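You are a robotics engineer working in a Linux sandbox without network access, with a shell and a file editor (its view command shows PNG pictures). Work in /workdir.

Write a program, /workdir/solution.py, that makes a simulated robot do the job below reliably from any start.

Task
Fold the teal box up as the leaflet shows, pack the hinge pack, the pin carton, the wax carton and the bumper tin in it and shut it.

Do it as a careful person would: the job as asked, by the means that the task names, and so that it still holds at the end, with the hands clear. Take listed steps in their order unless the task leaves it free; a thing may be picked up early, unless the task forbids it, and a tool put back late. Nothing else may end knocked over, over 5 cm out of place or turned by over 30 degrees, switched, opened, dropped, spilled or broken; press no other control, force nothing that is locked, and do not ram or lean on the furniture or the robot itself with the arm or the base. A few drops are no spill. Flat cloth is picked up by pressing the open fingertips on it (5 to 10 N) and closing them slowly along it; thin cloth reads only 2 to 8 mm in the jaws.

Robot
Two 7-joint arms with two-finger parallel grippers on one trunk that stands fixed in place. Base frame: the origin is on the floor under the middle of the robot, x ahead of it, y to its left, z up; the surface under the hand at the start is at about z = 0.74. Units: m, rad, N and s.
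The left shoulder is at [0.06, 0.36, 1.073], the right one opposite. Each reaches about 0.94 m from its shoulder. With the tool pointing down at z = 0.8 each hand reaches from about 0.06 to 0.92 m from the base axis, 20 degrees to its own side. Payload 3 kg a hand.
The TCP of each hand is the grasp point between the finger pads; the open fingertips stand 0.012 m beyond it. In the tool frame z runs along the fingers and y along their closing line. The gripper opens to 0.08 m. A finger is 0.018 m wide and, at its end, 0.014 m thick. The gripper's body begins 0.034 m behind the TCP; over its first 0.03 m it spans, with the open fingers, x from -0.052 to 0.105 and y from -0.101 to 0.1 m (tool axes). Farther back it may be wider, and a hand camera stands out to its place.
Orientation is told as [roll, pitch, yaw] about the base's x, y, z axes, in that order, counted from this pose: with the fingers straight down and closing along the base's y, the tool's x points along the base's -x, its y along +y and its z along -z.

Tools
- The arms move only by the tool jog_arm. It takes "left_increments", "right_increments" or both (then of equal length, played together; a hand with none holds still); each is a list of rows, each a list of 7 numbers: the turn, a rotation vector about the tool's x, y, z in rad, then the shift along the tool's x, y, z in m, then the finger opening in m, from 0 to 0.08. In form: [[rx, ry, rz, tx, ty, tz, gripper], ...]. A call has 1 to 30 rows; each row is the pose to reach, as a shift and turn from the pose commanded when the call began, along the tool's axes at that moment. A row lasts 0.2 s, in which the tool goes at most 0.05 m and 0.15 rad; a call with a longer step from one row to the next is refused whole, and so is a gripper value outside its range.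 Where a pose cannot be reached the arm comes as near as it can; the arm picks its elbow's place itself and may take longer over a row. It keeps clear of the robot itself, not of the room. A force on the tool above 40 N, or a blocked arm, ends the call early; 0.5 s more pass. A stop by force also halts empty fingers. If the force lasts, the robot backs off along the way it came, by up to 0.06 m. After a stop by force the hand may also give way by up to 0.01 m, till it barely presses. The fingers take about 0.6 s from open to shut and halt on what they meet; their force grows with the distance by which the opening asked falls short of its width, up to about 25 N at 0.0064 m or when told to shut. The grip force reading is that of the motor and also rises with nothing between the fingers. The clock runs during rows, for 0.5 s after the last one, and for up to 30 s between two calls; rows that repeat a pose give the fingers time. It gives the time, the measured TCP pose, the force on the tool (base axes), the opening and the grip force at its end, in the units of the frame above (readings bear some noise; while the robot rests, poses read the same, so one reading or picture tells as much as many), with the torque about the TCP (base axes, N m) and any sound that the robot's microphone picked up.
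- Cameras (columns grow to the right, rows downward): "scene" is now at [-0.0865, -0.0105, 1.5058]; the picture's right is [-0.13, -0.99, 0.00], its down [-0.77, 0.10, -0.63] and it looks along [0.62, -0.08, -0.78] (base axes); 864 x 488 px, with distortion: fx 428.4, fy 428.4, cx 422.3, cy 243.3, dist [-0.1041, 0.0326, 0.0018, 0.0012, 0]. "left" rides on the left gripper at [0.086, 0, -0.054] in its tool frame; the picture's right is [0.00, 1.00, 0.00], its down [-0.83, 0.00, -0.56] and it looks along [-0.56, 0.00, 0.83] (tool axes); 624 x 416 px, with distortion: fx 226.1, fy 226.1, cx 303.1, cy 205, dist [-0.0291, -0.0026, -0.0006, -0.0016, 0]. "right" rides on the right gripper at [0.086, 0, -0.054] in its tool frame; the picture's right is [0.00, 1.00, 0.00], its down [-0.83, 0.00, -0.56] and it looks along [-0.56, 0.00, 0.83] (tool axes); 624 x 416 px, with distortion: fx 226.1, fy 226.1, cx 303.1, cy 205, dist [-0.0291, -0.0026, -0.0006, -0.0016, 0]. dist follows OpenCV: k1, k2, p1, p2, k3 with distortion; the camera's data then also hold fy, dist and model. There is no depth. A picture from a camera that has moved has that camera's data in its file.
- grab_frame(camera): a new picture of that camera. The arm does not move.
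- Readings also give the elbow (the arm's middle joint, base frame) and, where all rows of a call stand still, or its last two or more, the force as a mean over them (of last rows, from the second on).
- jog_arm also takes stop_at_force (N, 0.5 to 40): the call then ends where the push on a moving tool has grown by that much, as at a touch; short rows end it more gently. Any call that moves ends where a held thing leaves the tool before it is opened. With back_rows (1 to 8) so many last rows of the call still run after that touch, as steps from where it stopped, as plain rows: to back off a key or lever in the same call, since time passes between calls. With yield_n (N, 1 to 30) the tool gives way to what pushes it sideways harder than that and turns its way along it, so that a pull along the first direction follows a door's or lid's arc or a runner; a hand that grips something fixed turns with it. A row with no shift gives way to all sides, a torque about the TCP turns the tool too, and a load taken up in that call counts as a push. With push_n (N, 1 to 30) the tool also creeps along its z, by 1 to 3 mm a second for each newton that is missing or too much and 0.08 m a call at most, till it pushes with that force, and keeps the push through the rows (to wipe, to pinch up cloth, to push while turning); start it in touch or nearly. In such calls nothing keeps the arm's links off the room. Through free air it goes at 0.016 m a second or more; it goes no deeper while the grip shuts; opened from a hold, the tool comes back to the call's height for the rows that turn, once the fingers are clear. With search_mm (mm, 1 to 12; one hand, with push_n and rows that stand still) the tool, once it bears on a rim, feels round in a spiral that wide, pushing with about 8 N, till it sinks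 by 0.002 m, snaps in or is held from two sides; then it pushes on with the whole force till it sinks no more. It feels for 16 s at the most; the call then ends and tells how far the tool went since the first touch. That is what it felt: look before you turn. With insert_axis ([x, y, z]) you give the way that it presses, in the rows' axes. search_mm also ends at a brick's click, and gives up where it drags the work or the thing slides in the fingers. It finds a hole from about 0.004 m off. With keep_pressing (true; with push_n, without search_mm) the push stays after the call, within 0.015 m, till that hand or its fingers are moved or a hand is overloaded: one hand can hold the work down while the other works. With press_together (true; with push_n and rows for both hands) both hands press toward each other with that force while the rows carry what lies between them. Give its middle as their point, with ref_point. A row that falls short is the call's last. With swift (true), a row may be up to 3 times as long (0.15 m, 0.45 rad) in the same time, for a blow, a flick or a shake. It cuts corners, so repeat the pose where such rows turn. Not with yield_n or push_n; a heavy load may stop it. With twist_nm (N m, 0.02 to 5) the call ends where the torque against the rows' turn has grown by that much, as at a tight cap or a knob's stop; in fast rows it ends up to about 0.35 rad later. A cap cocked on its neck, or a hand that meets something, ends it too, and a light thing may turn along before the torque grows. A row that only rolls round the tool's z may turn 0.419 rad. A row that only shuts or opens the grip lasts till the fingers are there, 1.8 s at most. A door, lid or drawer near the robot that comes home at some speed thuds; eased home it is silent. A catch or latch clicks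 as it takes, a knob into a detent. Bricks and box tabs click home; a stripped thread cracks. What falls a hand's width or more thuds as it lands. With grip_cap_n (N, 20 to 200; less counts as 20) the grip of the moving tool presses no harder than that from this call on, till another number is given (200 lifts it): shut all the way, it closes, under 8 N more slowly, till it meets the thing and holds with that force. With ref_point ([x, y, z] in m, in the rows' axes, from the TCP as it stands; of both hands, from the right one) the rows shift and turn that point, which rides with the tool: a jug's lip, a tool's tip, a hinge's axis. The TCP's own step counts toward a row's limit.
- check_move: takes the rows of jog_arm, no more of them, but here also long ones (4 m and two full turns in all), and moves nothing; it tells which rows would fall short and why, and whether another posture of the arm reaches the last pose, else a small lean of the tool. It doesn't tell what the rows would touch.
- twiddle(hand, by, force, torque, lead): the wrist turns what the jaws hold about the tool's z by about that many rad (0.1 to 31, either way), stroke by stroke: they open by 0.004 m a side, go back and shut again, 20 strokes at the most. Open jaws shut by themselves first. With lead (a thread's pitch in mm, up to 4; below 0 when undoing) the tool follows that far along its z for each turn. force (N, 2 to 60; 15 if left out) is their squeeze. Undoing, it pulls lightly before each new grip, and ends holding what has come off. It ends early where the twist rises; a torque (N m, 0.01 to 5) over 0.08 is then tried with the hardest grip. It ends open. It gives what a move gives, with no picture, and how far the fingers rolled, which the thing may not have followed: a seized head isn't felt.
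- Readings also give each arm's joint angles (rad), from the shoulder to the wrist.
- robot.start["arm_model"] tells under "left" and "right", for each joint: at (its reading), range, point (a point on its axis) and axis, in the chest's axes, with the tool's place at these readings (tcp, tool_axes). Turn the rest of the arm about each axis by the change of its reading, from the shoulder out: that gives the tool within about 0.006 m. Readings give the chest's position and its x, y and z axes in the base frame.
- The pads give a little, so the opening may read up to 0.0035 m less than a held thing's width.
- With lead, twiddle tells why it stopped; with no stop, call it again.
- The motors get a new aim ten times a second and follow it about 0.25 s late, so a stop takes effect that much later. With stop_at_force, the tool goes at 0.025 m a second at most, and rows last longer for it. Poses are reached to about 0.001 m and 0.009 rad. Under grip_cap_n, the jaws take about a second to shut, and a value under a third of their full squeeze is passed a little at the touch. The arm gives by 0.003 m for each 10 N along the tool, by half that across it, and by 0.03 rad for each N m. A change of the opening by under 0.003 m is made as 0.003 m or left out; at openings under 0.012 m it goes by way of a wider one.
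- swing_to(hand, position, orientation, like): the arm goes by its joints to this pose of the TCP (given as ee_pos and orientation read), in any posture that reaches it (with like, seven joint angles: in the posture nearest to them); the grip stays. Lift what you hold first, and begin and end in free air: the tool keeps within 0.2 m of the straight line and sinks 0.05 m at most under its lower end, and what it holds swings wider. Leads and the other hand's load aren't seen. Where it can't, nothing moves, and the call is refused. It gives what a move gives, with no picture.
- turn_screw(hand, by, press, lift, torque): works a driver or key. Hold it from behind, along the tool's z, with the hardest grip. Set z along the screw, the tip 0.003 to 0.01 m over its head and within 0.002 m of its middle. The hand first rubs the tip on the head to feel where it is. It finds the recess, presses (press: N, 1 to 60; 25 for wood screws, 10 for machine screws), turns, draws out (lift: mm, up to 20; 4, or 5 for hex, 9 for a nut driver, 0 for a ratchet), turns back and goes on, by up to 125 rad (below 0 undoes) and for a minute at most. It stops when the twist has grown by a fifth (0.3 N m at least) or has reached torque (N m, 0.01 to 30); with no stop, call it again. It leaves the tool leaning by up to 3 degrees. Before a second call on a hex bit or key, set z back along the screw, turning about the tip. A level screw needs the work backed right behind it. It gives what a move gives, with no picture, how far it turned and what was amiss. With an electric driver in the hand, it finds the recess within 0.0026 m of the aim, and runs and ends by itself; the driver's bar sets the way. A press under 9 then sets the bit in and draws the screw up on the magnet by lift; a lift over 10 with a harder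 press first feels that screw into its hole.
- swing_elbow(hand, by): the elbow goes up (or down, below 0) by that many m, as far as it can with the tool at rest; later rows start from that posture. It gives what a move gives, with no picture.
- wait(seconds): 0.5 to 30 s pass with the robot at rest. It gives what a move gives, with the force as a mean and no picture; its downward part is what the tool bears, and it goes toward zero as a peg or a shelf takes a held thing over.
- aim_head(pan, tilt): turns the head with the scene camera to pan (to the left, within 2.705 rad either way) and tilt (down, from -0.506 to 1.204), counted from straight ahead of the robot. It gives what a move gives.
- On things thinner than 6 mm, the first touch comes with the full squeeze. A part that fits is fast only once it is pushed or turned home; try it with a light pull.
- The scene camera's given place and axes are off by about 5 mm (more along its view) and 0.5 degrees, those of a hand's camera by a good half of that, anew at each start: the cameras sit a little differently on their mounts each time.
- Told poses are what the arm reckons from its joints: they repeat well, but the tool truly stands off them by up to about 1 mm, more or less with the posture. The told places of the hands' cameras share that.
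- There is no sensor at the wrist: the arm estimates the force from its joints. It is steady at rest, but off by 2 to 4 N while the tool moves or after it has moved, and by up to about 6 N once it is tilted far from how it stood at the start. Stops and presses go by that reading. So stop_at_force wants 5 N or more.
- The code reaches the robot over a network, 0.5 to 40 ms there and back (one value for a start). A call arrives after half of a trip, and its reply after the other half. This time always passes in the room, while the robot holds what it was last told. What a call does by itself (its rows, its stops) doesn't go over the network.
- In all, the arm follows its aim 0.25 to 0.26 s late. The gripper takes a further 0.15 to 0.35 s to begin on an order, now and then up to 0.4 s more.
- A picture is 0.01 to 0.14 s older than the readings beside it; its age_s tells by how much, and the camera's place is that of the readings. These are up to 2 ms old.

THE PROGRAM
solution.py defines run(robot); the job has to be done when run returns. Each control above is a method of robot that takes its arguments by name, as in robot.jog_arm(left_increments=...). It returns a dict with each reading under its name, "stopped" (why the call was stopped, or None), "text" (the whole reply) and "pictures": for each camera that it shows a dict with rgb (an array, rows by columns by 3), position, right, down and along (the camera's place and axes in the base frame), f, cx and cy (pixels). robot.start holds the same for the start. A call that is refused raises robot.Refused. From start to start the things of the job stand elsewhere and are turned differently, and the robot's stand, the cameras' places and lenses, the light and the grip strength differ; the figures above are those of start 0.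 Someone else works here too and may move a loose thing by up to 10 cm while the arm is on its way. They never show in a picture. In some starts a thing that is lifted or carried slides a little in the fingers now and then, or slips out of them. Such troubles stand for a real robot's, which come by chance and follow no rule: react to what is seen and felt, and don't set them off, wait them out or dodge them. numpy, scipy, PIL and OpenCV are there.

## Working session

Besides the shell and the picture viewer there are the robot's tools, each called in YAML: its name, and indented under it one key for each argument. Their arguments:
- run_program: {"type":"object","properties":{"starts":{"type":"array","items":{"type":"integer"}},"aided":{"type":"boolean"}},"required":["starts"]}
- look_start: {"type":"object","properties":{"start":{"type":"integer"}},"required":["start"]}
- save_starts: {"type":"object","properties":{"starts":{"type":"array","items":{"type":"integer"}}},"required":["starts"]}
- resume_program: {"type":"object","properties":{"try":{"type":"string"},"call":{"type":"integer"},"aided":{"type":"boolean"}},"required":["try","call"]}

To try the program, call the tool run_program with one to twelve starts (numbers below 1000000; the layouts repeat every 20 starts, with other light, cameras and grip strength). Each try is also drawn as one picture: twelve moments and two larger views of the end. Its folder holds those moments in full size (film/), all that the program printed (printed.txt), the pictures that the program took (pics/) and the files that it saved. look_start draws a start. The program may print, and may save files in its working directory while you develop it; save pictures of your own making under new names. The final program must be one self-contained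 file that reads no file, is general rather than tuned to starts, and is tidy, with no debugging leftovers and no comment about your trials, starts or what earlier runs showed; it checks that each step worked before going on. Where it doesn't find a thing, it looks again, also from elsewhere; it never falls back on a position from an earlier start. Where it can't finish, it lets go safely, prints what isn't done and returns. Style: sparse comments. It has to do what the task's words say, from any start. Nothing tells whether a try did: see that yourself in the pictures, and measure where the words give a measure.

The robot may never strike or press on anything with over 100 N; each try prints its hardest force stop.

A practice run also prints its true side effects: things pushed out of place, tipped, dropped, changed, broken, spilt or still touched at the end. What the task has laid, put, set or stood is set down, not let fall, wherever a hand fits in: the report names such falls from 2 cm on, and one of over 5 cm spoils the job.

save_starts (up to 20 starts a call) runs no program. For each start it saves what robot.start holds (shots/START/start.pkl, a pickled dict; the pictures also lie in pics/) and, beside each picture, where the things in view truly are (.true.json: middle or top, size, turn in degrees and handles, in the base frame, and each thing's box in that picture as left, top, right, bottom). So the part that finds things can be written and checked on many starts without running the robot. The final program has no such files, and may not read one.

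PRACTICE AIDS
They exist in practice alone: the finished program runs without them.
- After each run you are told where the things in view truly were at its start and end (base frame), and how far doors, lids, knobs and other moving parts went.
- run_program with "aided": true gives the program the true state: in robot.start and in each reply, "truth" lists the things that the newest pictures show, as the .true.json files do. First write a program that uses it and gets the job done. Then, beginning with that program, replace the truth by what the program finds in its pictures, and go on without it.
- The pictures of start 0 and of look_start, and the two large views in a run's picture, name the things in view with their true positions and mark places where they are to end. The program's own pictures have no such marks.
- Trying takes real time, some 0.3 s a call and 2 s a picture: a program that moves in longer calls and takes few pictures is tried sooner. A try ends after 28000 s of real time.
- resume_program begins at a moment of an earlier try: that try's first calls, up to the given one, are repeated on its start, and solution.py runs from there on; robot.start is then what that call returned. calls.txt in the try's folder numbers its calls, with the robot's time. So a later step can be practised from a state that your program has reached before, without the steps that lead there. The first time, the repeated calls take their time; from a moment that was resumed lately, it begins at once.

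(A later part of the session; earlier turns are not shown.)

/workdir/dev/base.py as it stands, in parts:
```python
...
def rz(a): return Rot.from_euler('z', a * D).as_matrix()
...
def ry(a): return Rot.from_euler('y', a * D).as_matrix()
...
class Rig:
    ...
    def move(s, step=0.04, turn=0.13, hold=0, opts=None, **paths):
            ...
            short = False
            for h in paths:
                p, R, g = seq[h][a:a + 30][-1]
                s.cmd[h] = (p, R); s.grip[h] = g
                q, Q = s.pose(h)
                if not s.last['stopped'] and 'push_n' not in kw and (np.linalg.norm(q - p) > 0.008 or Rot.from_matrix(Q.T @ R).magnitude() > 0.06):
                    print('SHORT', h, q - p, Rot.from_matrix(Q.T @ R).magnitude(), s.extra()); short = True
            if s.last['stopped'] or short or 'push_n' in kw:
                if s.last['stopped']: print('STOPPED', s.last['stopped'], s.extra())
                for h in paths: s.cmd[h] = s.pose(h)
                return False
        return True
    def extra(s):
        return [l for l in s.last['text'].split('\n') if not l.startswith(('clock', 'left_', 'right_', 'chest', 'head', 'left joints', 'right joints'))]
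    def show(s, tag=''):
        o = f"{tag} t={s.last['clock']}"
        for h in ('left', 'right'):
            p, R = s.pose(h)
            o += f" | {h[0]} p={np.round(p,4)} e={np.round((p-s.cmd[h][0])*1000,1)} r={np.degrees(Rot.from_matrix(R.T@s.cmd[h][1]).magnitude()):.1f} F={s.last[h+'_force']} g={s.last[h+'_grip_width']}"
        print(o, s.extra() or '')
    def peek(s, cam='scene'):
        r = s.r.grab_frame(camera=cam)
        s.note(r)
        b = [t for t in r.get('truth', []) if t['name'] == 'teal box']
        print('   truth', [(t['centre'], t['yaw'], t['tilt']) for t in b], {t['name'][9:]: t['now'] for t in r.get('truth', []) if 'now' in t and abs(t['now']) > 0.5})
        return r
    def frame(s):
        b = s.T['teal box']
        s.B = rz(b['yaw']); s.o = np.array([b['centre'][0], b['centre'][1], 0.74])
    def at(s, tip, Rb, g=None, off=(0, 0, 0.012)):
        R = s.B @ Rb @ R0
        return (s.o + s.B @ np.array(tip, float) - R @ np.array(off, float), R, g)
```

```bash
cd /workdir; head -24 runs/004_start19/printed.txt; ls runs/004_start19/pics | grep png | tr '\n' ' '
cat > dev/sheet.py <<'E'
import sys,glob,os
from PIL import Image, ImageDraw
run=sys.argv[1]
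run=sorted(glob.glob(f'/workdir/runs/{run}*'))[0]
sel=sys.argv[2] if len(sys.argv)>2 else ''
cols=int(sys.argv[3]) if len(sys.argv)>3 else 3
fs=sorted(glob.glob(run+'/pics/*.png'))
fs=[f for f in fs if not os.path.basename(f).startswith('000')]
if sel and sel!='all':
    if ':' in sel:
        a,b=sel.split(':'); fs=fs[int(a) if a else None:int(b) if b else None]
    else:
        fs=[f for f in fs if any(k in os.path.basename(f) for k in sel.split(','))]
w=min(1872//cols,936); h=w*2//3
W=Image.new('RGB',(w*cols,h*((len(fs)+cols-1)//cols)))
for i,f in enumerate(fs):
    im=Image.open(f).convert('RGB')
    if 'scene' in f: im=im.crop((222,110,642,390))
    else: im=im.rotate(180)
    im=im.resize((w,h),Image.LANCZOS).point(lambda x:int(255*(x/255)**0.7))
    ImageDraw.Draw(im).text((4,4),os.path.basename(f),fill=(255,0,0))
    W.paste(im,((i%cols)*w,(i//cols)*h))
W.save('/tmp/s.png'); print(len(fs))
E
python3 dev/sheet.py 004 0:4 2
```

```text
pre t=4.6 | l p=[ 0.4401 -0.0494  0.7715] e=[-0.1  0.3 -0.5] r=0.2 F=[-0.6, 0.4, -0.9] g=0.0 | r p=[ 0.3436 -0.193   0.775 ] e=[-0.4  0.2 -0.4] r=0.3 F=[0.0, -1.5, -0.6] g=0.08 
STOPPED stopped in row 10 (left hand): the force on the tool changed by as much as was asked; the commanded pose now lies on the row's line, as far along as the tool got ["stopped in row 10 (left hand): the force on the tool changed by as much as was asked; the commanded pose now lies on the row's line, as far along as the tool got"]
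touchL t=7.2 | l p=[ 0.4402 -0.0493  0.7559] e=[0. 0. 0.] r=0.0 F=[-0.1, 0.5, 0.5] g=0.0 | r p=[ 0.3436 -0.1931  0.775 ] e=[-0.4  0.1 -0.4] r=0.3 F=[0.0, -1.8, -0.7] g=0.08 ["stopped in row 10 (left hand): the force on the tool changed by as much as was asked; the commanded pose now lies on the row's line, as far along as the tool got"]
press t=8.7 | l p=[ 0.4403 -0.0494  0.7558] e=[0. 0. 0.] r=0.0 F=[-2.6, 3.3, 9.7] g=0.0 | r p=[ 0.3434 -0.1931  0.7751] e=[-0.6  0.1 -0.3] r=0.3 F=[0.0, -1.8, -0.7] g=0.08 
STOPPED stopped in row 11 (right hand): the force on the tool changed by as much as was asked; the commanded pose now lies on the row's line, as far along as the tool got ["stopped in row 11 (right hand): the force on the tool changed by as much as was asked; the commanded pose now lies on the row's line, as far along as the tool got"]
touchR t=11.6 | l p=[ 0.4404 -0.0495  0.7558] e=[ 0.1 -0.1  0. ] r=0.1 F=[-2.5, 2.8, 9.8] g=0.0 | r p=[ 0.343  -0.1928  0.7566] e=[0. 0. 0.] r=0.0 F=[0.8, -0.9, 1.1] g=0.08 ["stopped in row 11 (right hand): the force on the tool changed by as much as was asked; the commanded pose now lies on the row's line, as far along as the tool got"]
up t=12.7 | l p=[ 0.4404 -0.0496  0.7558] e=[ 0.1 -0.2  0. ] r=0.1 F=[-2.2, 2.7, 9.5] g=0.0 | r p=[ 0.343  -0.1928  0.7565] e=[ 0.   0.  -0.6] r=0.0 F=[0.7, -0.8, 1.1] g=0.08 
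up t=13.8 | l p=[ 0.4405 -0.0496  0.7558] e=[ 0.2 -0.2  0. ] r=0.1 F=[-2.1, 2.6, 9.4] g=0.0 | r p=[ 0.3429 -0.1927  0.7576] e=[-0.1  0.1  0. ] r=0.0 F=[0.6, -1.0, 0.4] g=0.08 
up t=15.0 | l p=[ 0.4405 -0.0497  0.7558] e=[ 0.2 -0.3  0. ] r=0.1 F=[-2.0, 2.4, 9.5] g=0.0 | r p=[ 0.3429 -0.1928  0.7576] e=[-0.1  0.  -0.5] r=0.0 F=[0.5, -1.0, 0.4] g=0.08 
up t=16.1 | l p=[ 0.4405 -0.0497  0.7558] e=[ 0.2 -0.3  0. ] r=0.1 F=[-1.9, 2.3, 9.4] g=0.0 | r p=[ 0.343  -0.1929  0.7588] e=[ 0.  -0.1  0.2] r=0.0 F=[0.8, -0.8, -0.1] g=0.08 
up t=17.3 | l p=[ 0.4406 -0.0497  0.7558] e=[ 0.3 -0.3  0. ] r=0.1 F=[-1.8, 2.2, 9.4] g=0.0 | r p=[ 0.3431 -0.1929  0.7588] e=[ 0.1 -0.1 -0.3] r=0.0 F=[0.8, -0.8, -0.1] g=0.08 
   truth [([0.464, -0.129, 0.741], 2.0, 0)] {}
   truth [([0.464, -0.129, 0.741], 2.0, 0)] {}
low t=18.5 | l p=[ 0.4406 -0.0498  0.7558] e=[ 0.3 -0.4  0. ] r=0.1 F=[-1.6, 2.1, 9.2] g=0.0 | r p=[ 0.3436 -0.1937  0.757 ] e=[-0.4 -0.5  0.1] r=0.3 F=[-0.2, -0.7, 1.0] g=0.08 
in -0.149 t=20.1 | l p=[ 0.4406 -0.0498  0.7558] e=[ 0.3 -0.4  0. ] r=0.1 F=[-1.5, 2.0, 9.2] g=0.0 | r p=[ 0.3551 -0.1928  0.7571] e=[0.1 0.  0.2] r=0.3 F=[-1.1, 0.1, 0.3] g=0.08 
in -0.147 t=21.2 | l p=[ 0.4407 -0.0498  0.7558] e=[ 0.4 -0.4  0. ] r=0.1 F=[-1.4, 2.0, 9.3] g=0.0 | r p=[ 0.357  -0.1932  0.757 ] e=[ 0.  -0.5  0.1] r=0.3 F=[-0.8, -0.3, 0.3] g=0.08 
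in -0.146 t=22.3 | l p=[ 0.4406 -0.0501  0.7556] e=[ 0.3 -0.7 -0.2] r=0.1 F=[-1.4, 1.9, 9.2] g=0.0 | r p=[ 0.3579 -0.1931  0.7571] e=[-0.1 -0.4  0.2] r=0.3 F=[-0.6, -0.2, 0.2] g=0.08 
in -0.145 t=23.5 | l p=[ 0.4406 -0.0501  0.7556] e=[ 0.3 -0.7 -0.2] r=0.1 F=[-1.4, 1.7, 9.2] g=0.0 | r p=[ 0.3595 -0.1932  0.7572] e=[ 0.5 -0.5  0.3] r=0.3 F=[-0.7, -0.3, 0.5] g=0.08 
in -0.144 t=24.6 | l p=[ 0.4407 -0.0501  0.7556] e=[ 0.4 -0.7 -0.2] r=0.2 F=[-1.2, 1.6, 9.1] g=0.0 | r p=[ 0.36   -0.1933  0.7572] e=[ 0.  -0.7  0.3] r=0.3 F=[-1.9, -0.7, 0.4] g=0.08 
   truth [([0.464, -0.13, 0.741], 2.0, 0)] {}
arc 10 t=26.4 | l p=[ 0.4409 -0.0502  0.7556] e=[ 0.6 -0.8 -0.2] r=0.2 F=[-0.6, 2.6, 9.2] g=0.0 | r p=[ 0.3608 -0.1931  0.764 ] e=[ 0.1 -0.5  0. ] r=0.2 F=[0.4, -0.4, -0.1] g=0.08 
   truth [([0.465, -0.13, 0.741], 2.0, 0)] {}
arc 20 t=28.2 | l p=[ 0.4409 -0.0503  0.7556] e=[ 0.6 -0.9 -0.2] r=0.2 F=[-0.1, 0.1, 7.9] g=0.0 | r p=[ 0.363  -0.1932  0.7706] e=[ 0.2 -0.7 -0.1] r=0.3 F=[0.1, -0.3, -0.6] g=0.08 
   truth [([0.465, -0.13, 0.741], 2.0, 0)] {}
000_left.png 000_right.png 000_scene.png 012_left.png 013_right.png 022_left.png 024_left.png 026_left.png 029_left.png 031_left.png 033_left.png 036_left.png 038_left.png 040_left.png 043_left.png 045_left.png 048_left.png 049_scene.png 4
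```

View /tmp/s.png

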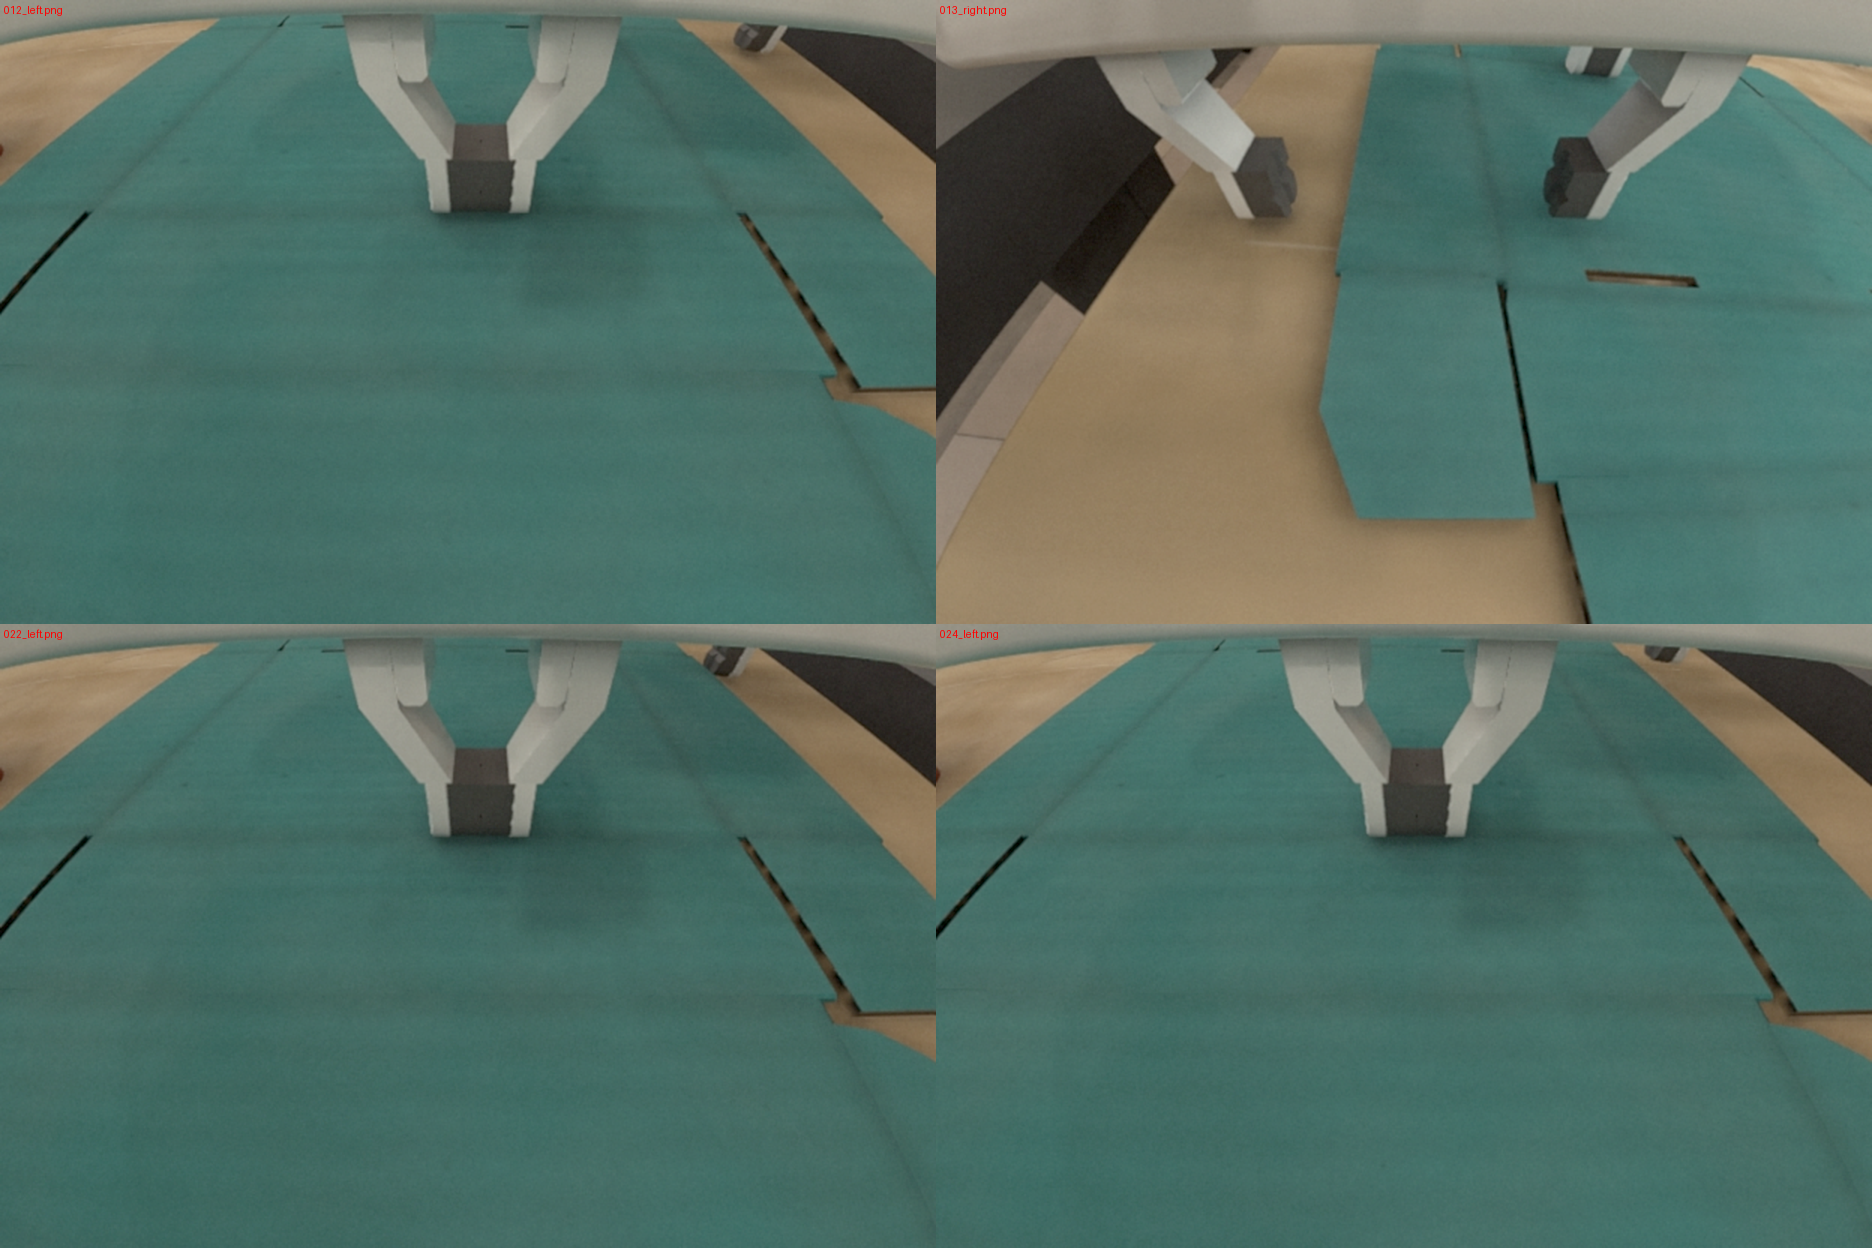

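```bash
cd /workdir; python3 - <<'E'
s=open('dev/base.py').read()
s=s.replace("print('STOPPED', s.last['stopped'], s.extra())","print('STOPPED', s.last['stopped'][:75])")
s=s.replace("if not l.startswith(('clock',","if not l.startswith(('stopped', 'clock',")
s=s.replace("""p={np.round(p,4)} e=""","""p={np.round(s.B.T@(p-s.o)*1000,1)} e=""")
open('dev/base.py','w').write(s)
E
cat dev/base.py > solution.py; cat >> solution.py <<'E'

def run(robot):
    g = Rig(robot); g.frame(); at = g.at
    RL = rz(-90); RR = ry(-4) @ rz(90)
    off = (0, 0.04, 0.012)
    g.move(left=[at((-0.02, 0.10, 0.2), RL, 0), at((-0.02, 0.08, 0.012), RL, 0)], right=[at((-0.16, -0.12, 0.2), RR, 0.08, off), at((-0.16, -0.06, 0.02), RR, 0.08, off)])
    g.move(left=[at((-0.02, 0.08, -0.005), RL, 0)], step=0.002, opts=dict(stop_at_force=6)); g.show('touchL')
    g.move(left=[(None, None, None)], hold=4, opts=dict(push_n=20, keep_pressing=True)); g.show('press')
    g.move(right=[at((-0.155, -0.06, 0.0012), RR, 0.08, off)], hold=1, step=0.01); g.show('low')
    for u in (-0.146, -0.144, -0.142, -0.140):
        g.move(right=[at((u, -0.06, 0.0012), RR, 0.08, off)], hold=2, step=0.004); g.show(f'in {u}')
    g.peek('right')
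    L = 0.0435
    for a0, a1 in ((0, 5), (5, 10), (10, 20), (20, 40), (40, 60)):
        g.move(right=[at((-0.0965 - L * np.cos(a * D), -0.06, 0.0012 + L * np.sin(a * D) * 0.85), RR, 0.08, off) for a in np.arange(a0 + 2.5, a1 + 1, 2.5)], hold=2); g.show(f'arc {a1}')
        g.peek('right')
    for u in (-0.0965, -0.085, -0.075):
        g.move(right=[at((u, -0.06, 0.03), RR, 0.08, off)], hold=2, step=0.006); g.show(f'push {u}'); g.peek('right')
        g.move(right=[at((-0.135, -0.06, 0.03), RR, 0.08, off)], hold=2, step=0.01); g.peek('right')
    robot.wait(seconds=20); g.peek('right')
E
```

```text
(no output)
```

run_program:
  starts: [19]
  aided: true

```text
start 19: the program ran to its end; ended at 58 s after 33 calls; force stops 0; side effects: spares is still touched; spares back is still touched; picture: runs/005_start19/film.png
truly, at the start (base frame, m): teal box middle [0.463, -0.129, 0.741], turned 2.0 degrees; hinge pack middle [0.762, -0.076, 0.75], turned -93.0 degrees; teal box inside top [0.463, -0.127, 0.743], turned 2.0 degrees; pin carton middle [0.67, 0.16, 0.75], turned -141.0 degrees; wax carton middle [0.761, 0.145, 0.749], turned -106.0 degrees; bumper tin middle [0.653, -0.069, 0.75], turned -151.0 degrees; leaflet middle [0.504, 0.347, 0.873], turned 2.0 degrees; teal box right lid wing middle [0.565, 0.096, 0.741], turned to 0.0 degrees (shut 90.0, open 0.0); teal box right front ear middle [0.588, -0.236, 0.741], turned to -0.0 degrees (shut 90.0, open 0.0); teal box lid flap middle [0.451, 0.19, 0.741], turned to 0.0 degrees (shut 90.0, open 0.0); teal box lid middle [0.455, 0.089, 0.741], turned to 0.0 degrees (shut 90.0, open 0.0); teal box inner wall middle [0.47, -0.295, 0.741], turned to -0.0 degrees (shut 90.0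, open 0.0); teal box wall top middle [0.469, -0.268, 0.741], turned to -0.0 degrees (shut 90.0, open 0.0); teal box right back ear middle [0.58, -0.013, 0.741], turned to 0.0 degrees (shut 90.0, open 0.0); teal box front wall middle [0.467, -0.24, 0.741], turned to -0.0 degrees (shut 90.0, open 0.0); teal box right side middle [0.584, -0.124, 0.741], turned to 0.0 degrees (shut 90.0, open 0.0)
truly, at the end (base frame, m): teal box middle [0.467, -0.13, 0.741], turned 3.0 degrees; hinge pack middle [0.762, -0.076, 0.75], turned -93.0 degrees; teal box inside top [0.467, -0.128, 0.743], turned 3.0 degrees; pin carton middle [0.67, 0.16, 0.75], turned -141.0 degrees; wax carton middle [0.761, 0.145, 0.749], turned -106.0 degrees; bumper tin middle [0.653, -0.069, 0.75], turned -151.0 degrees; teal box back wall middle [0.461, -0.019, 0.741], turned to 0.0 degrees (shut 90.0, open 0.0); teal box left front ear middle [0.351, -0.248, 0.742], turned to -0.0 degrees (shut 90.0, open 0.0); teal box left side middle [0.346, -0.136, 0.742], turned to 1.0 degrees (shut 90.0, open 0.0); teal box left back ear middle [0.34, -0.026, 0.742], turned to 0.0 degrees (shut 90.0, open 0.0); teal box front wall middle [0.472, -0.241, 0.742], turned to -0.0 degrees (shut 90.0, open 0.0); teal box wall top middle [0.473, -0.269, 0.742], turned to -0.0 degrees (shut 90.0, open 0.0); teal box lid middle [0.456, 0.087, 0.741], turned to -0.0 degrees (shut 90.0, open 0.0); teal box right back ear middle [0.582, -0.014, 0.742], turned to 0.1 degrees (shut 90.0, open 0.0); teal box inner wall middle [0.475, -0.297, 0.742], turned to 0.0 degrees (shut 90.0, open 0.0); teal box right side middle [0.588, -0.124, 0.742], turned to 0.0 degrees (shut 90.0, open 0.0)
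truly, parts that move: teal box right lid wing turns from 90 (shut) to 0 (open) degrees: 0 at the start, 0 to 0 on the way, 0 at the end; teal box right front ear turns from 90 (shut) to 0 (open) degrees: -0 at the start, -0 to -0 on the way, -0 at the end; teal box lid flap turns from 90 (shut) to 0 (open) degrees: 0 at the start, 0 to 0 on the way, 0 at the end; teal box lid turns from 90 (shut) to 0 (open) degrees: 0 at the start, 0 to 0 on the way, -0 at the end; teal box inner wall turns from 90 (shut) to 0 (open) degrees: -0 at the start, -0 to -0 on the way, 0 at the end; teal box wall top turns from 90 (shut) to 0 (open) degrees: -0 at the start, -0 to -0 on the way, -0 at the end; teal box right back ear turns from 90 (shut) to 0 (open) degrees: 0 at the start, 0 to 0.1 on the way, 0.1 at the end; teal box front wall turns from 90 (shut) to 0 (open) degrees: -0 at the start, -0 to -0 on the way, -0 at the end
79.2  15.6] e=[ 1.1 -1.  -0.2] r=0.2 F=[-3.9, 4.5, 20.0] g=0.0 | r p=[-104.3  -60.8   16.2] e=[-1.3 -0.8  0.2] r=0.3 F=[-3.7, -3.2, 0.6] g=0.08 
in -0.14 t=13.8 | l p=[-18.6  79.3  15.6] e=[ 1.6 -0.9 -0.2] r=0.4 F=[-2.1, 4.8, 19.3] g=0.0 | r p=[-102.8  -60.9   16. ] e=[-1.8 -1.   0. ] r=0.5 F=[-5.1, -4.3, 0.7] g=0.08 
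   truth [([0.466, -0.129, 0.741], 3.0, 0)] {}
arc 5 t=15.2 | l p=[-18.4  79.5  15.6] e=[ 1.8 -0.7 -0.2] r=0.4 F=[-1.7, 4.5, 19.3] g=0.0 | r p=[-102.3  -60.8   18.9] e=[-1.5 -0.8 -0.3] r=0.3 F=[-4.2, -2.8, -0.8] g=0.08 
   truth [([0.466, -0.129, 0.742], 3.0, 0)] {'left side': 2.9}
arc 10 t=16.6 | l p=[-18.2  79.4  15.6] e=[ 2.  -0.8 -0.2] r=0.4 F=[-1.3, 4.2, 19.1] g=0.0 | r p=[-100.4  -59.9   22.2] e=[-0.1  0.1 -0.2] r=0.1 F=[0.9, -0.8, -1.5] g=0.08 
   truth [([0.466, -0.129, 0.741], 3.0, 0)] {'left side': 1.0}
arc 20 t=18.4 | l p=[-18.2  79.3  15.6] e=[ 2.  -0.9 -0.2] r=0.3 F=[-1.2, 3.9, 19.0] g=0.0 | r p=[-98.3 -60.   28.6] e=[ 0.1 -0.  -0. ] r=0.1 F=[0.3, -1.6, -0.4] g=0.08 
   truth [([0.466, -0.129, 0.741], 3.0, 0)] {'left side': 1.0}
arc 40 t=20.9 | l p=[-18.2  79.2  15.6] e=[ 2.  -1.  -0.2] r=0.3 F=[-0.9, 3.8, 18.8] g=0.0 | r p=[-90.6 -60.6  40.4] e=[ 0.2 -0.6  0.7] r=0.1 F=[0.2, -0.3, -0.7] g=0.08 
   truth [([0.466, -0.129, 0.741], 3.0, 0)] {'left side': 1.0}
arc 60 t=23.5 | l p=[-18.2  79.2  15.6] e=[ 2.  -1.  -0.2] r=0.3 F=[-1.0, 3.7, 19.0] g=0.0 | r p=[-79.4 -60.4  48.4] e=[-0.2 -0.4  0.4] r=0.1 F=[-2.3, -0.7, 0.3] g=0.08 
   truth [([0.466, -0.129, 0.741], 3.0, 0)] {'left side': 1.0}
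push -0.0965 t=25.3 | l p=[-18.3  79.1  15.6] e=[ 2.  -1.1 -0.2] r=0.3 F=[-0.9, 3.7, 18.9] g=0.0 | r p=[-57.5 -59.8  45.1] e=[-0.1  0.2  0.3] r=0.1 F=[-0.3, -0.2, 1.3] g=0.08 
   truth [([0.466, -0.129, 0.741], 3.0, 0)] {'left side': 1.0}
   truth [([0.466, -0.13, 0.741], 3.0, 0)] {'left side': 1.0}
push -0.085 t=29.9 | l p=[-18.1  78.9  15.7] e=[ 2.2 -1.3 -0.1] r=0.3 F=[-1.6, 4.2, 19.3] g=0.0 | r p=[-46.6 -60.   45.4] e=[-0.7 -0.   0.6] r=0.1 F=[-0.7, -0.4, 0.1] g=0.08 
   truth [([0.466, -0.13, 0.741], 3.0, 0)] {'left side': 1.0}
   truth [([0.467, -0.13, 0.741], 3.0, 0)] {'left side': 1.0}
push -0.075 t=34.9 | l p=[-18.   78.8  15.7] e=[ 2.3 -1.4 -0.1] r=0.3 F=[-1.4, 3.9, 19.2] g=0.0 | r p=[-35.8 -60.5  44.9] e=[ 0.1 -0.5  0.1] r=0.1 F=[-0.8, -0.7, -0.2] g=0.08 
   truth [([0.467, -0.13, 0.741], 3.0, 0)] {'left side': 1.0}
   truth [([0.467, -0.13, 0.741], 3.0, 0)] {'left side': 1.0}
   truth [([0.467, -0.13, 0.741], 3.0, 0)] {'left side': 1.0}
```

```bash
cd /workdir; head -22 runs/005*/printed.txt; python3 dev/sheet.py 005 0:9 3
```

```text
STOPPED stopped in row 6 (left hand): the force on the tool changed by as much as w
touchL t=6.1 | l p=[-20.4  80.5  15.9] e=[0. 0. 0.] r=0.0 F=[-0.4, 1.2, 0.9] g=0.0 | r p=[-120.9  -60.2   35. ] e=[ 0.1 -0.2  0.2] r=0.1 F=[-0.8, -1.3, -0.2] g=0.08 
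press t=7.7 | l p=[-20.2  80.3  15.8] e=[0. 0. 0.] r=0.0 F=[-5.3, 6.4, 19.6] g=0.0 | r p=[-121.2  -60.1   35.2] e=[-0.2 -0.1  0.4] r=0.1 F=[-0.7, -1.4, -0.1] g=0.08 
low t=8.8 | l p=[-20.1  80.2  15.8] e=[ 0.1 -0.1  0. ] r=0.0 F=[-5.0, 6.0, 19.5] g=0.0 | r p=[-116.8  -60.6   16. ] e=[-0.8 -0.6  0. ] r=0.1 F=[-1.4, -2.3, 8.0] g=0.08 
in -0.146 t=10.3 | l p=[-20.   79.9  15.8] e=[ 0.2 -0.3  0. ] r=0.1 F=[-4.8, 5.8, 19.3] g=0.0 | r p=[-107.2  -59.8   16.3] e=[-0.2  0.2  0.3] r=0.1 F=[-0.1, -1.9, 0.9] g=0.08 
in -0.144 t=11.5 | l p=[-20.1  79.5  15.7] e=[ 0.1 -0.8 -0.1] r=0.1 F=[-4.3, 5.5, 19.1] g=0.0 | r p=[-105.5  -60.    16.3] e=[-0.5  0.   0.3] r=0.1 F=[-1.3, -1.9, 0.3] g=0.08 
in -0.142 t=12.6 | l p=[-19.1  79.2  15.6] e=[ 1.1 -1.  -0.2] r=0.2 F=[-3.9, 4.5, 20.0] g=0.0 | r p=[-104.3  -60.8   16.2] e=[-1.3 -0.8  0.2] r=0.3 F=[-3.7, -3.2, 0.6] g=0.08 
in -0.14 t=13.8 | l p=[-18.6  79.3  15.6] e=[ 1.6 -0.9 -0.2] r=0.4 F=[-2.1, 4.8, 19.3] g=0.0 | r p=[-102.8  -60.9   16. ] e=[-1.8 -1.   0. ] r=0.5 F=[-5.1, -4.3, 0.7] g=0.08 
   truth [([0.466, -0.129, 0.741], 3.0, 0)] {}
arc 5 t=15.2 | l p=[-18.4  79.5  15.6] e=[ 1.8 -0.7 -0.2] r=0.4 F=[-1.7, 4.5, 19.3] g=0.0 | r p=[-102.3  -60.8   18.9] e=[-1.5 -0.8 -0.3] r=0.3 F=[-4.2, -2.8, -0.8] g=0.08 
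   truth [([0.466, -0.129, 0.742], 3.0, 0)] {'left side': 2.9}
arc 10 t=16.6 | l p=[-18.2  79.4  15.6] e=[ 2.  -0.8 -0.2] r=0.4 F=[-1.3, 4.2, 19.1] g=0.0 | r p=[-100.4  -59.9   22.2] e=[-0.1  0.1 -0.2] r=0.1 F=[0.9, -0.8, -1.5] g=0.08 
   truth [([0.466, -0.129, 0.741], 3.0, 0)] {'left side': 1.0}
arc 20 t=18.4 | l p=[-18.2  79.3  15.6] e=[ 2.  -0.9 -0.2] r=0.3 F=[-1.2, 3.9, 19.0] g=0.0 | r p=[-98.3 -60.   28.6] e=[ 0.1 -0.  -0. ] r=0.1 F=[0.3, -1.6, -0.4] g=0.08 
   truth [([0.466, -0.129, 0.741], 3.0, 0)] {'left side': 1.0}
arc 40 t=20.9 | l p=[-18.2  79.2  15.6] e=[ 2.  -1.  -0.2] r=0.3 F=[-0.9, 3.8, 18.8] g=0.0 | r p=[-90.6 -60.6  40.4] e=[ 0.2 -0.6  0.7] r=0.1 F=[0.2, -0.3, -0.7] g=0.08 
   truth [([0.466, -0.129, 0.741], 3.0, 0)] {'left side': 1.0}
arc 60 t=23.5 | l p=[-18.2  79.2  15.6] e=[ 2.  -1.  -0.2] r=0.3 F=[-1.0, 3.7, 19.0] g=0.0 | r p=[-79.4 -60.4  48.4] e=[-0.2 -0.4  0.4] r=0.1 F=[-2.3, -0.7, 0.3] g=0.08 
   truth [([0.466, -0.129, 0.741], 3.0, 0)] {'left side': 1.0}
push -0.0965 t=25.3 | l p=[-18.3  79.1  15.6] e=[ 2.  -1.1 -0.2] r=0.3 F=[-0.9, 3.7, 18.9] g=0.0 | r p=[-57.5 -59.8  45.1] e=[-0.1  0.2  0.3] r=0.1 F=[-0.3, -0.2, 1.3] g=0.08 
   truth [([0.466, -0.129, 0.741], 3.0, 0)] {'left side': 1.0}
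   truth [([0.466, -0.13, 0.741], 3.0, 0)] {'left side': 1.0}
9
```

View /tmp/s.png

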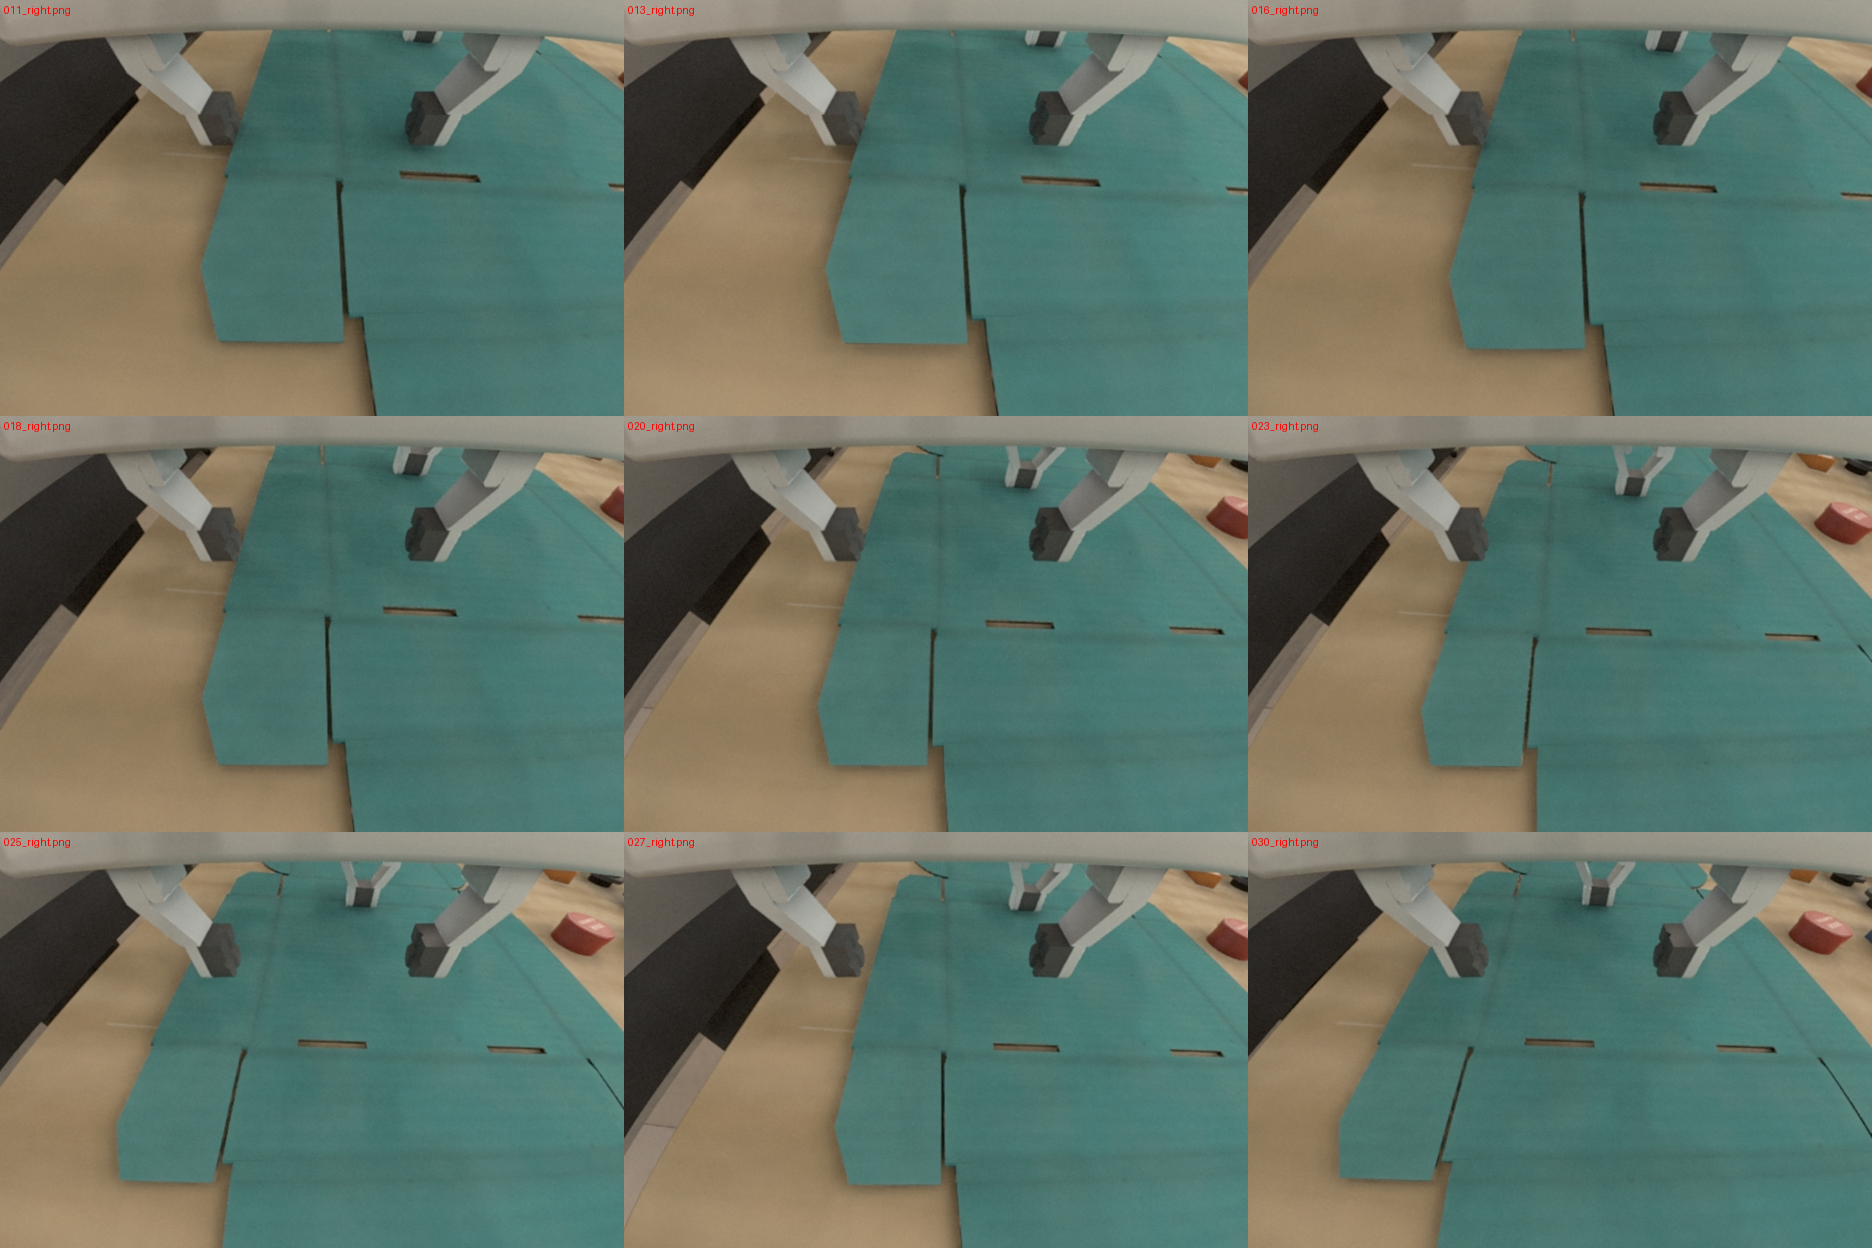

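```bash
cd /workdir; cat dev/base.py > solution.py; cat >> solution.py <<'E'

def run(robot):
    g = Rig(robot); g.frame(); at = g.at
    RL = rz(-179); RR = ry(3)
    off = (-0.009, 0.0, 0.012)
    g.move(left=[at((0.05, 0.10, 0.2), rz(-90), 0.08), at((0.05, 0.0, 0.1), RL, 0.08), at((0.05, 0.0, 0.012), RL, 0.08)], right=[at((-0.18, -0.12, 0.2), RR, 0.0, off), at((-0.16, 0, 0.1), RR, 0.0, off), at((-0.16, 0, 0.012), RR, 0.0, off)])
    g.move(left=[at((0.05, 0.0, -0.005), RL, 0.08)], step=0.002, opts=dict(stop_at_force=6)); g.show('touchL')
    g.move(left=[(None, None, None)], hold=4, opts=dict(push_n=20, keep_pressing=True)); g.show('press')
    for L in (0.0445, 0.042, 0.039):
        g.move(right=[at((-0.155, 0, 0.01), RR, 0.0, off), at((-0.155, 0, 0.0008), RR, 0.0, off)], hold=1, step=0.01); g.show('low')
        g.move(right=[at((-0.0965 - L, 0, 0.0008), RR, 0.0, off)], hold=1, step=0.004); g.show(f'in {L}')
        g.move(right=[at((-0.0965 - L * np.cos(a * D), 0, 0.0008 + 0.047 * np.sin(a * D) ), RR, 0.0, off) for a in np.arange(5, 31, 5)]); g.show(f'arc')
        g.peek('right')
        if g.T['teal box left side']['now'] > 15: break
    g.move(right=[at((-0.15, 0, 0.02), RR, 0.0, off)], step=0.01); g.peek('right')
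    g.move(right=[at((-0.15, 0, 0.003), RR, 0.0, off), at((-0.14, 0, 0.003), RR, 0.0, off), at((-0.125, 0, 0.02), RR, 0.0, off)], step=0.006); g.peek('right')
    for u in (-0.115, -0.098, -0.088, -0.078):
        g.move(right=[at((u, 0, 0.03), RR, 0.0, off)], hold=2, step=0.006); g.show(f'push {u}'); g.peek('right')
        g.move(right=[at((-0.14, 0, 0.03), RR, 0.0, off)], hold=2, step=0.01); g.peek('right')
    robot.wait(seconds=20); g.peek('right')
E
```

```text
(no output)
```

run_program:
  starts: [19]
  aided: true

```text
start 19: the program ran to its end; ended at 53 s after 37 calls; force stops 2, the hardest at 47 N; side effects: spares is still touched; picture: runs/006_start19/film.png
truly, at the start (base frame, m): teal box middle [0.463, -0.129, 0.741], turned 2.0 degrees; hinge pack middle [0.762, -0.076, 0.75], turned -93.0 degrees; teal box inside top [0.463, -0.127, 0.743], turned 2.0 degrees; pin carton middle [0.67, 0.16, 0.75], turned -141.0 degrees; wax carton middle [0.761, 0.145, 0.749], turned -106.0 degrees; bumper tin middle [0.653, -0.069, 0.75], turned -151.0 degrees; leaflet middle [0.504, 0.347, 0.873], turned 2.0 degrees; teal box right lid wing middle [0.565, 0.096, 0.741], turned to 0.0 degrees (shut 90.0, open 0.0); teal box right front ear middle [0.588, -0.236, 0.741], turned to -0.0 degrees (shut 90.0, open 0.0); teal box lid flap middle [0.451, 0.19, 0.741], turned to 0.0 degrees (shut 90.0, open 0.0); teal box lid middle [0.455, 0.089, 0.741], turned to 0.0 degrees (shut 90.0, open 0.0); teal box inner wall middle [0.47, -0.295, 0.741], turned to -0.0 degrees (shut 90.0, open 0.0); teal box wall top middle [0.469, -0.268, 0.741], turned to -0.0 degrees (shut 90.0, open 0.0); teal box right back ear middle [0.58, -0.013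, 0.741], turned to 0.0 degrees (shut 90.0, open 0.0); teal box front wall middle [0.467, -0.24, 0.741], turned to -0.0 degrees (shut 90.0, open 0.0); teal box right side middle [0.584, -0.124, 0.741], turned to 0.0 degrees (shut 90.0, open 0.0)
truly, at the end (base frame, m): teal box middle [0.469, -0.13, 0.742], turned 2.0 degrees; hinge pack middle [0.762, -0.076, 0.75], turned -93.0 degrees; teal box inside top [0.469, -0.128, 0.743], turned 2.0 degrees; pin carton middle [0.67, 0.16, 0.75], turned -141.0 degrees; wax carton middle [0.761, 0.145, 0.749], turned -106.0 degrees; bumper tin middle [0.653, -0.069, 0.75], turned -151.0 degrees; teal box left side middle [0.348, -0.135, 0.741], turned to -0.0 degrees (shut 90.0, open 0.0); teal box right side middle [0.59, -0.125, 0.742], turned to 0.0 degrees (shut 90.0, open 0.0); teal box left back ear middle [0.344, -0.024, 0.742], turned to 0.5 degrees (shut 90.0, open 0.0); teal box front wall middle [0.474, -0.241, 0.742], turned to 0.0 degrees (shut 90.0, open 0.0); teal box back wall middle [0.465, -0.019, 0.741], turned to -0.0 degrees (shut 90.0, open 0.0); teal box left front ear middle [0.353, -0.247, 0.742], turned to 0.5 degrees (shut 90.0, open 0.0); teal box right front ear middle [0.595, -0.237, 0.742], turned to 0.0 degrees (shut 90.0, open 0.0); teal box right back ear middle [0.586, -0.014, 0.742], turned to 0.0 degrees (shut 90.0, open 0.0); teal box wall top middle [0.475, -0.269, 0.742], turned to -0.0 degrees (shut 90.0, open 0.0); teal box inner wall middle [0.476, -0.296, 0.742], turned to -0.0 degrees (shut 90.0, open 0.0)
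truly, parts that move: teal box right lid wing turns from 90 (shut) to 0 (open) degrees: 0 at the start, 0 to 0 on the way, 0 at the end; teal box right front ear turns from 90 (shut) to 0 (open) degrees: -0 at the start, -0 to -0 on the way, 0 at the end; teal box lid flap turns from 90 (shut) to 0 (open) degrees: 0 at the start, 0 to 0 on the way, 0 at the end; teal box lid turns from 90 (shut) to 0 (open) degrees: 0 at the start, 0 to 0 on the way, 0 at the end; teal box inner wall turns from 90 (shut) to 0 (open) degrees: -0 at the start, -0 to -0 on the way, -0 at the end; teal box wall top turns from 90 (shut) to 0 (open) degrees: -0 at the start, -0 to -0 on the way, -0 at the end; teal box right back ear turns from 90 (shut) to 0 (open) degrees: 0 at the start, 0 to 0 on the way, 0 at the end; teal box front wall turns from 90 (shut) to 0 (open) degrees: -0 at the start, -0 to -0 on the way, 0 at the end
6 -2.2 15.9] e=[ 2.4 -1.3  0.2] r=0.1 F=[0.4, 0.0, -0.7] g=0.08 | r p=[-147.7   -0.7   15.2] e=[0. 0. 0.] r=0.0 F=[-0.9, -0.6, -0.6] g=0.0 ['right hand out of reach, approached as far as the arm can: row 1 (row 1: the arm would meet the other arm; short by 0.005 m and 0.0 rad)', 'stops so far: 2, the hardest at 47 N']
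   truth [([0.469, -0.13, 0.742], 2.0, 0)] {}
   truth [([0.469, -0.13, 0.742], 2.0, 0)] {}
SHORT right [-0.0412 -0.0011 -0.0001] 0.007680471942298703 ['right hand out of reach, approached as far as the arm can: row 1 (row 1: the arm would meet the other arm; short by 0.005 m and 0.0 rad)', 'stops so far: 2, the hardest at 47 N']
push -0.098 t=27.4 | l p=[52.6 -2.2 15.9] e=[ 2.4 -1.3  0.2] r=0.1 F=[0.3, 0.0, -0.6] g=0.08 | r p=[-147.6    0.4   42.4] e=[0. 0. 0.] r=0.0 F=[0.2, 0.2, -0.8] g=0.0 ['right hand out of reach, approached as far as the arm can: row 1 (row 1: the arm would meet the other arm; short by 0.005 m and 0.0 rad)', 'stops so far: 2, the hardest at 47 N']
   truth [([0.469, -0.13, 0.742], 2.0, 0)] {}
   truth [([0.469, -0.13, 0.742], 2.0, 0)] {}
SHORT right [-0.0521 -0.0022  0.0011] 0.006016091398740239 ['right hand out of reach, approached as far as the arm can: row 1 (row 1: the arm would meet the other arm; short by 0.006 m and 0.0 rad)', 'stops so far: 2, the hardest at 47 N']
push -0.088 t=29.3 | l p=[52.6 -2.2 15.9] e=[ 2.4 -1.3  0.2] r=0.1 F=[-0.1, 0.3, -1.0] g=0.08 | r p=[-148.5   -0.4   43.6] e=[0. 0. 0.] r=0.0 F=[0.1, -0.1, -0.6] g=0.0 ['right hand out of reach, approached as far as the arm can: row 1 (row 1: the arm would meet the other arm; short by 0.006 m and 0.0 rad)', 'stops so far: 2, the hardest at 47 N']
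   truth [([0.469, -0.13, 0.742], 2.0, 0)] {}
   truth [([0.469, -0.13, 0.742], 2.0, 0)] {}
SHORT right [-0.0612 -0.0018 -0.0006] 0.003958681508990789 ['right hand out of reach, approached as far as the arm can: row 1 (row 1: the arm would meet the other arm; short by 0.005 m and 0.0 rad)', 'stops so far: 2, the hardest at 47 N']
push -0.078 t=31.3 | l p=[52.6 -2.3 15.9] e=[ 2.4 -1.4  0.2] r=0.1 F=[-0.2, -0.2, -0.4] g=0.08 | r p=[-147.6    0.4   41.9] e=[0. 0. 0.] r=0.0 F=[0.1, -1.0, -0.1] g=0.0 ['right hand out of reach, approached as far as the arm can: row 1 (row 1: the arm would meet the other arm; short by 0.005 m and 0.0 rad)', 'stops so far: 2, the hardest at 47 N']
   truth [([0.469, -0.13, 0.742], 2.0, 0)] {}
   truth [([0.469, -0.13, 0.742], 2.0, 0)] {}
   truth [([0.469, -0.13, 0.742], 2.0, 0)] {}
```

```bash
cd /workdir; head -14 runs/006*/printed.txt
```

```text
STOPPED stopped in row 7 (left hand): the force on the tool changed by as much as w
touchL t=8.5 | l p=[50.1 -0.1 16.1] e=[0. 0. 0.] r=0.0 F=[-0.7, 0.8, 0.4] g=0.08 | r p=[-169.    -0.    24.5] e=[-0.6 -0.   0. ] r=0.0 F=[-0.1, -0.7, 0.2] g=0.0 
press t=10.1 | l p=[50.2 -0.9 15.7] e=[0. 0. 0.] r=0.0 F=[-2.7, 5.0, 19.9] g=0.0797 | r p=[-169.3    0.1   24.5] e=[-0.9  0.1  0. ] r=0.0 F=[-0.1, -0.6, 0.3] g=0.0 
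low t=11.2 | l p=[50.2 -0.9 15.7] e=[0. 0. 0.] r=0.0 F=[-2.7, 4.8, 19.6] g=0.0797 | r p=[-164.3    0.2   13.2] e=[-0.9  0.2 -0.1] r=0.1 F=[0.5, -0.8, 1.1] g=0.0 
in 0.0445 t=12.8 | l p=[51.2 -1.4 15.9] e=[ 1.  -0.5  0.2] r=0.1 F=[-0.5, 3.6, 18.9] g=0.0798 | r p=[-152.5    0.3   13.6] e=[-3.1  0.2  0.3] r=0.3 F=[-6.3, -1.1, 1.6] g=0.0 
SHORT right [-0.0052 -0.0003 -0.0102] 0.00037180399775678895 ['right hand out of reach, approached as far as the arm can: row 5 (row 5: the arm would meet the other arm; short by 0.007 m and 0.0 rad)']
arc t=14.3 | l p=[51.7 -1.6 15.9] e=[ 1.5 -0.7  0.2] r=0.2 F=[-1.2, 5.9, 21.0] g=0.08 | r p=[-148.6   -0.1   26.6] e=[0. 0. 0.] r=0.0 F=[-0.1, -0.2, -1.5] g=0.0 ['right hand out of reach, approached as far as the arm can: row 5 (row 5: the arm would meet the other arm; short by 0.007 m and 0.0 rad)']
   truth [([0.465, -0.129, 0.741], 2.0, 0)] {'left side': 0.6}
low t=15.7 | l p=[51.7 -1.6 15.9] e=[ 1.5 -0.7  0.2] r=0.2 F=[-1.1, 5.5, 21.1] g=0.08 | r p=[-163.     0.2   13.7] e=[0.4 0.2 0.4] r=0.0 F=[0.7, -0.7, 0.3] g=0.0 
in 0.042 t=17.4 | l p=[52.  -1.7 15.8] e=[ 1.8 -0.8  0.1] r=0.2 F=[0.3, 3.2, 20.7] g=0.0798 | r p=[-151.1    0.4   12.9] e=[-4.2  0.2 -0.4] r=0.3 F=[-7.4, -1.1, 0.4] g=0.0 
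STOPPED stopped in row 2 (left hand): the force on the tool passed its limit at 40 
arc t=18.3 | l p=[52.1 -2.1 16. ] e=[ 1.9 -1.2  0.3] r=0.0 F=[-1.4, 0.1, 4.0] g=0.08 | r p=[-150.4   -0.1   15.7] e=[0. 0. 0.] r=0.0 F=[0.6, -1.2, 0.8] g=0.0 ['stops so far: 1, the hardest at 40 N']
   truth [([0.466, -0.13, 0.742], 2.0, 0)] {}
low t=19.7 | l p=[52.4 -2.  16.1] e=[ 2.2 -1.1  0.4] r=0.1 F=[0.2, 0.1, -0.5] g=0.08 | r p=[-164.     0.3   12.6] e=[-0.6  0.3 -0.7] r=0.2 F=[-0.6, -0.5, 5.9] g=0.0 ['stops so far: 1, the hardest at 40 N']
```

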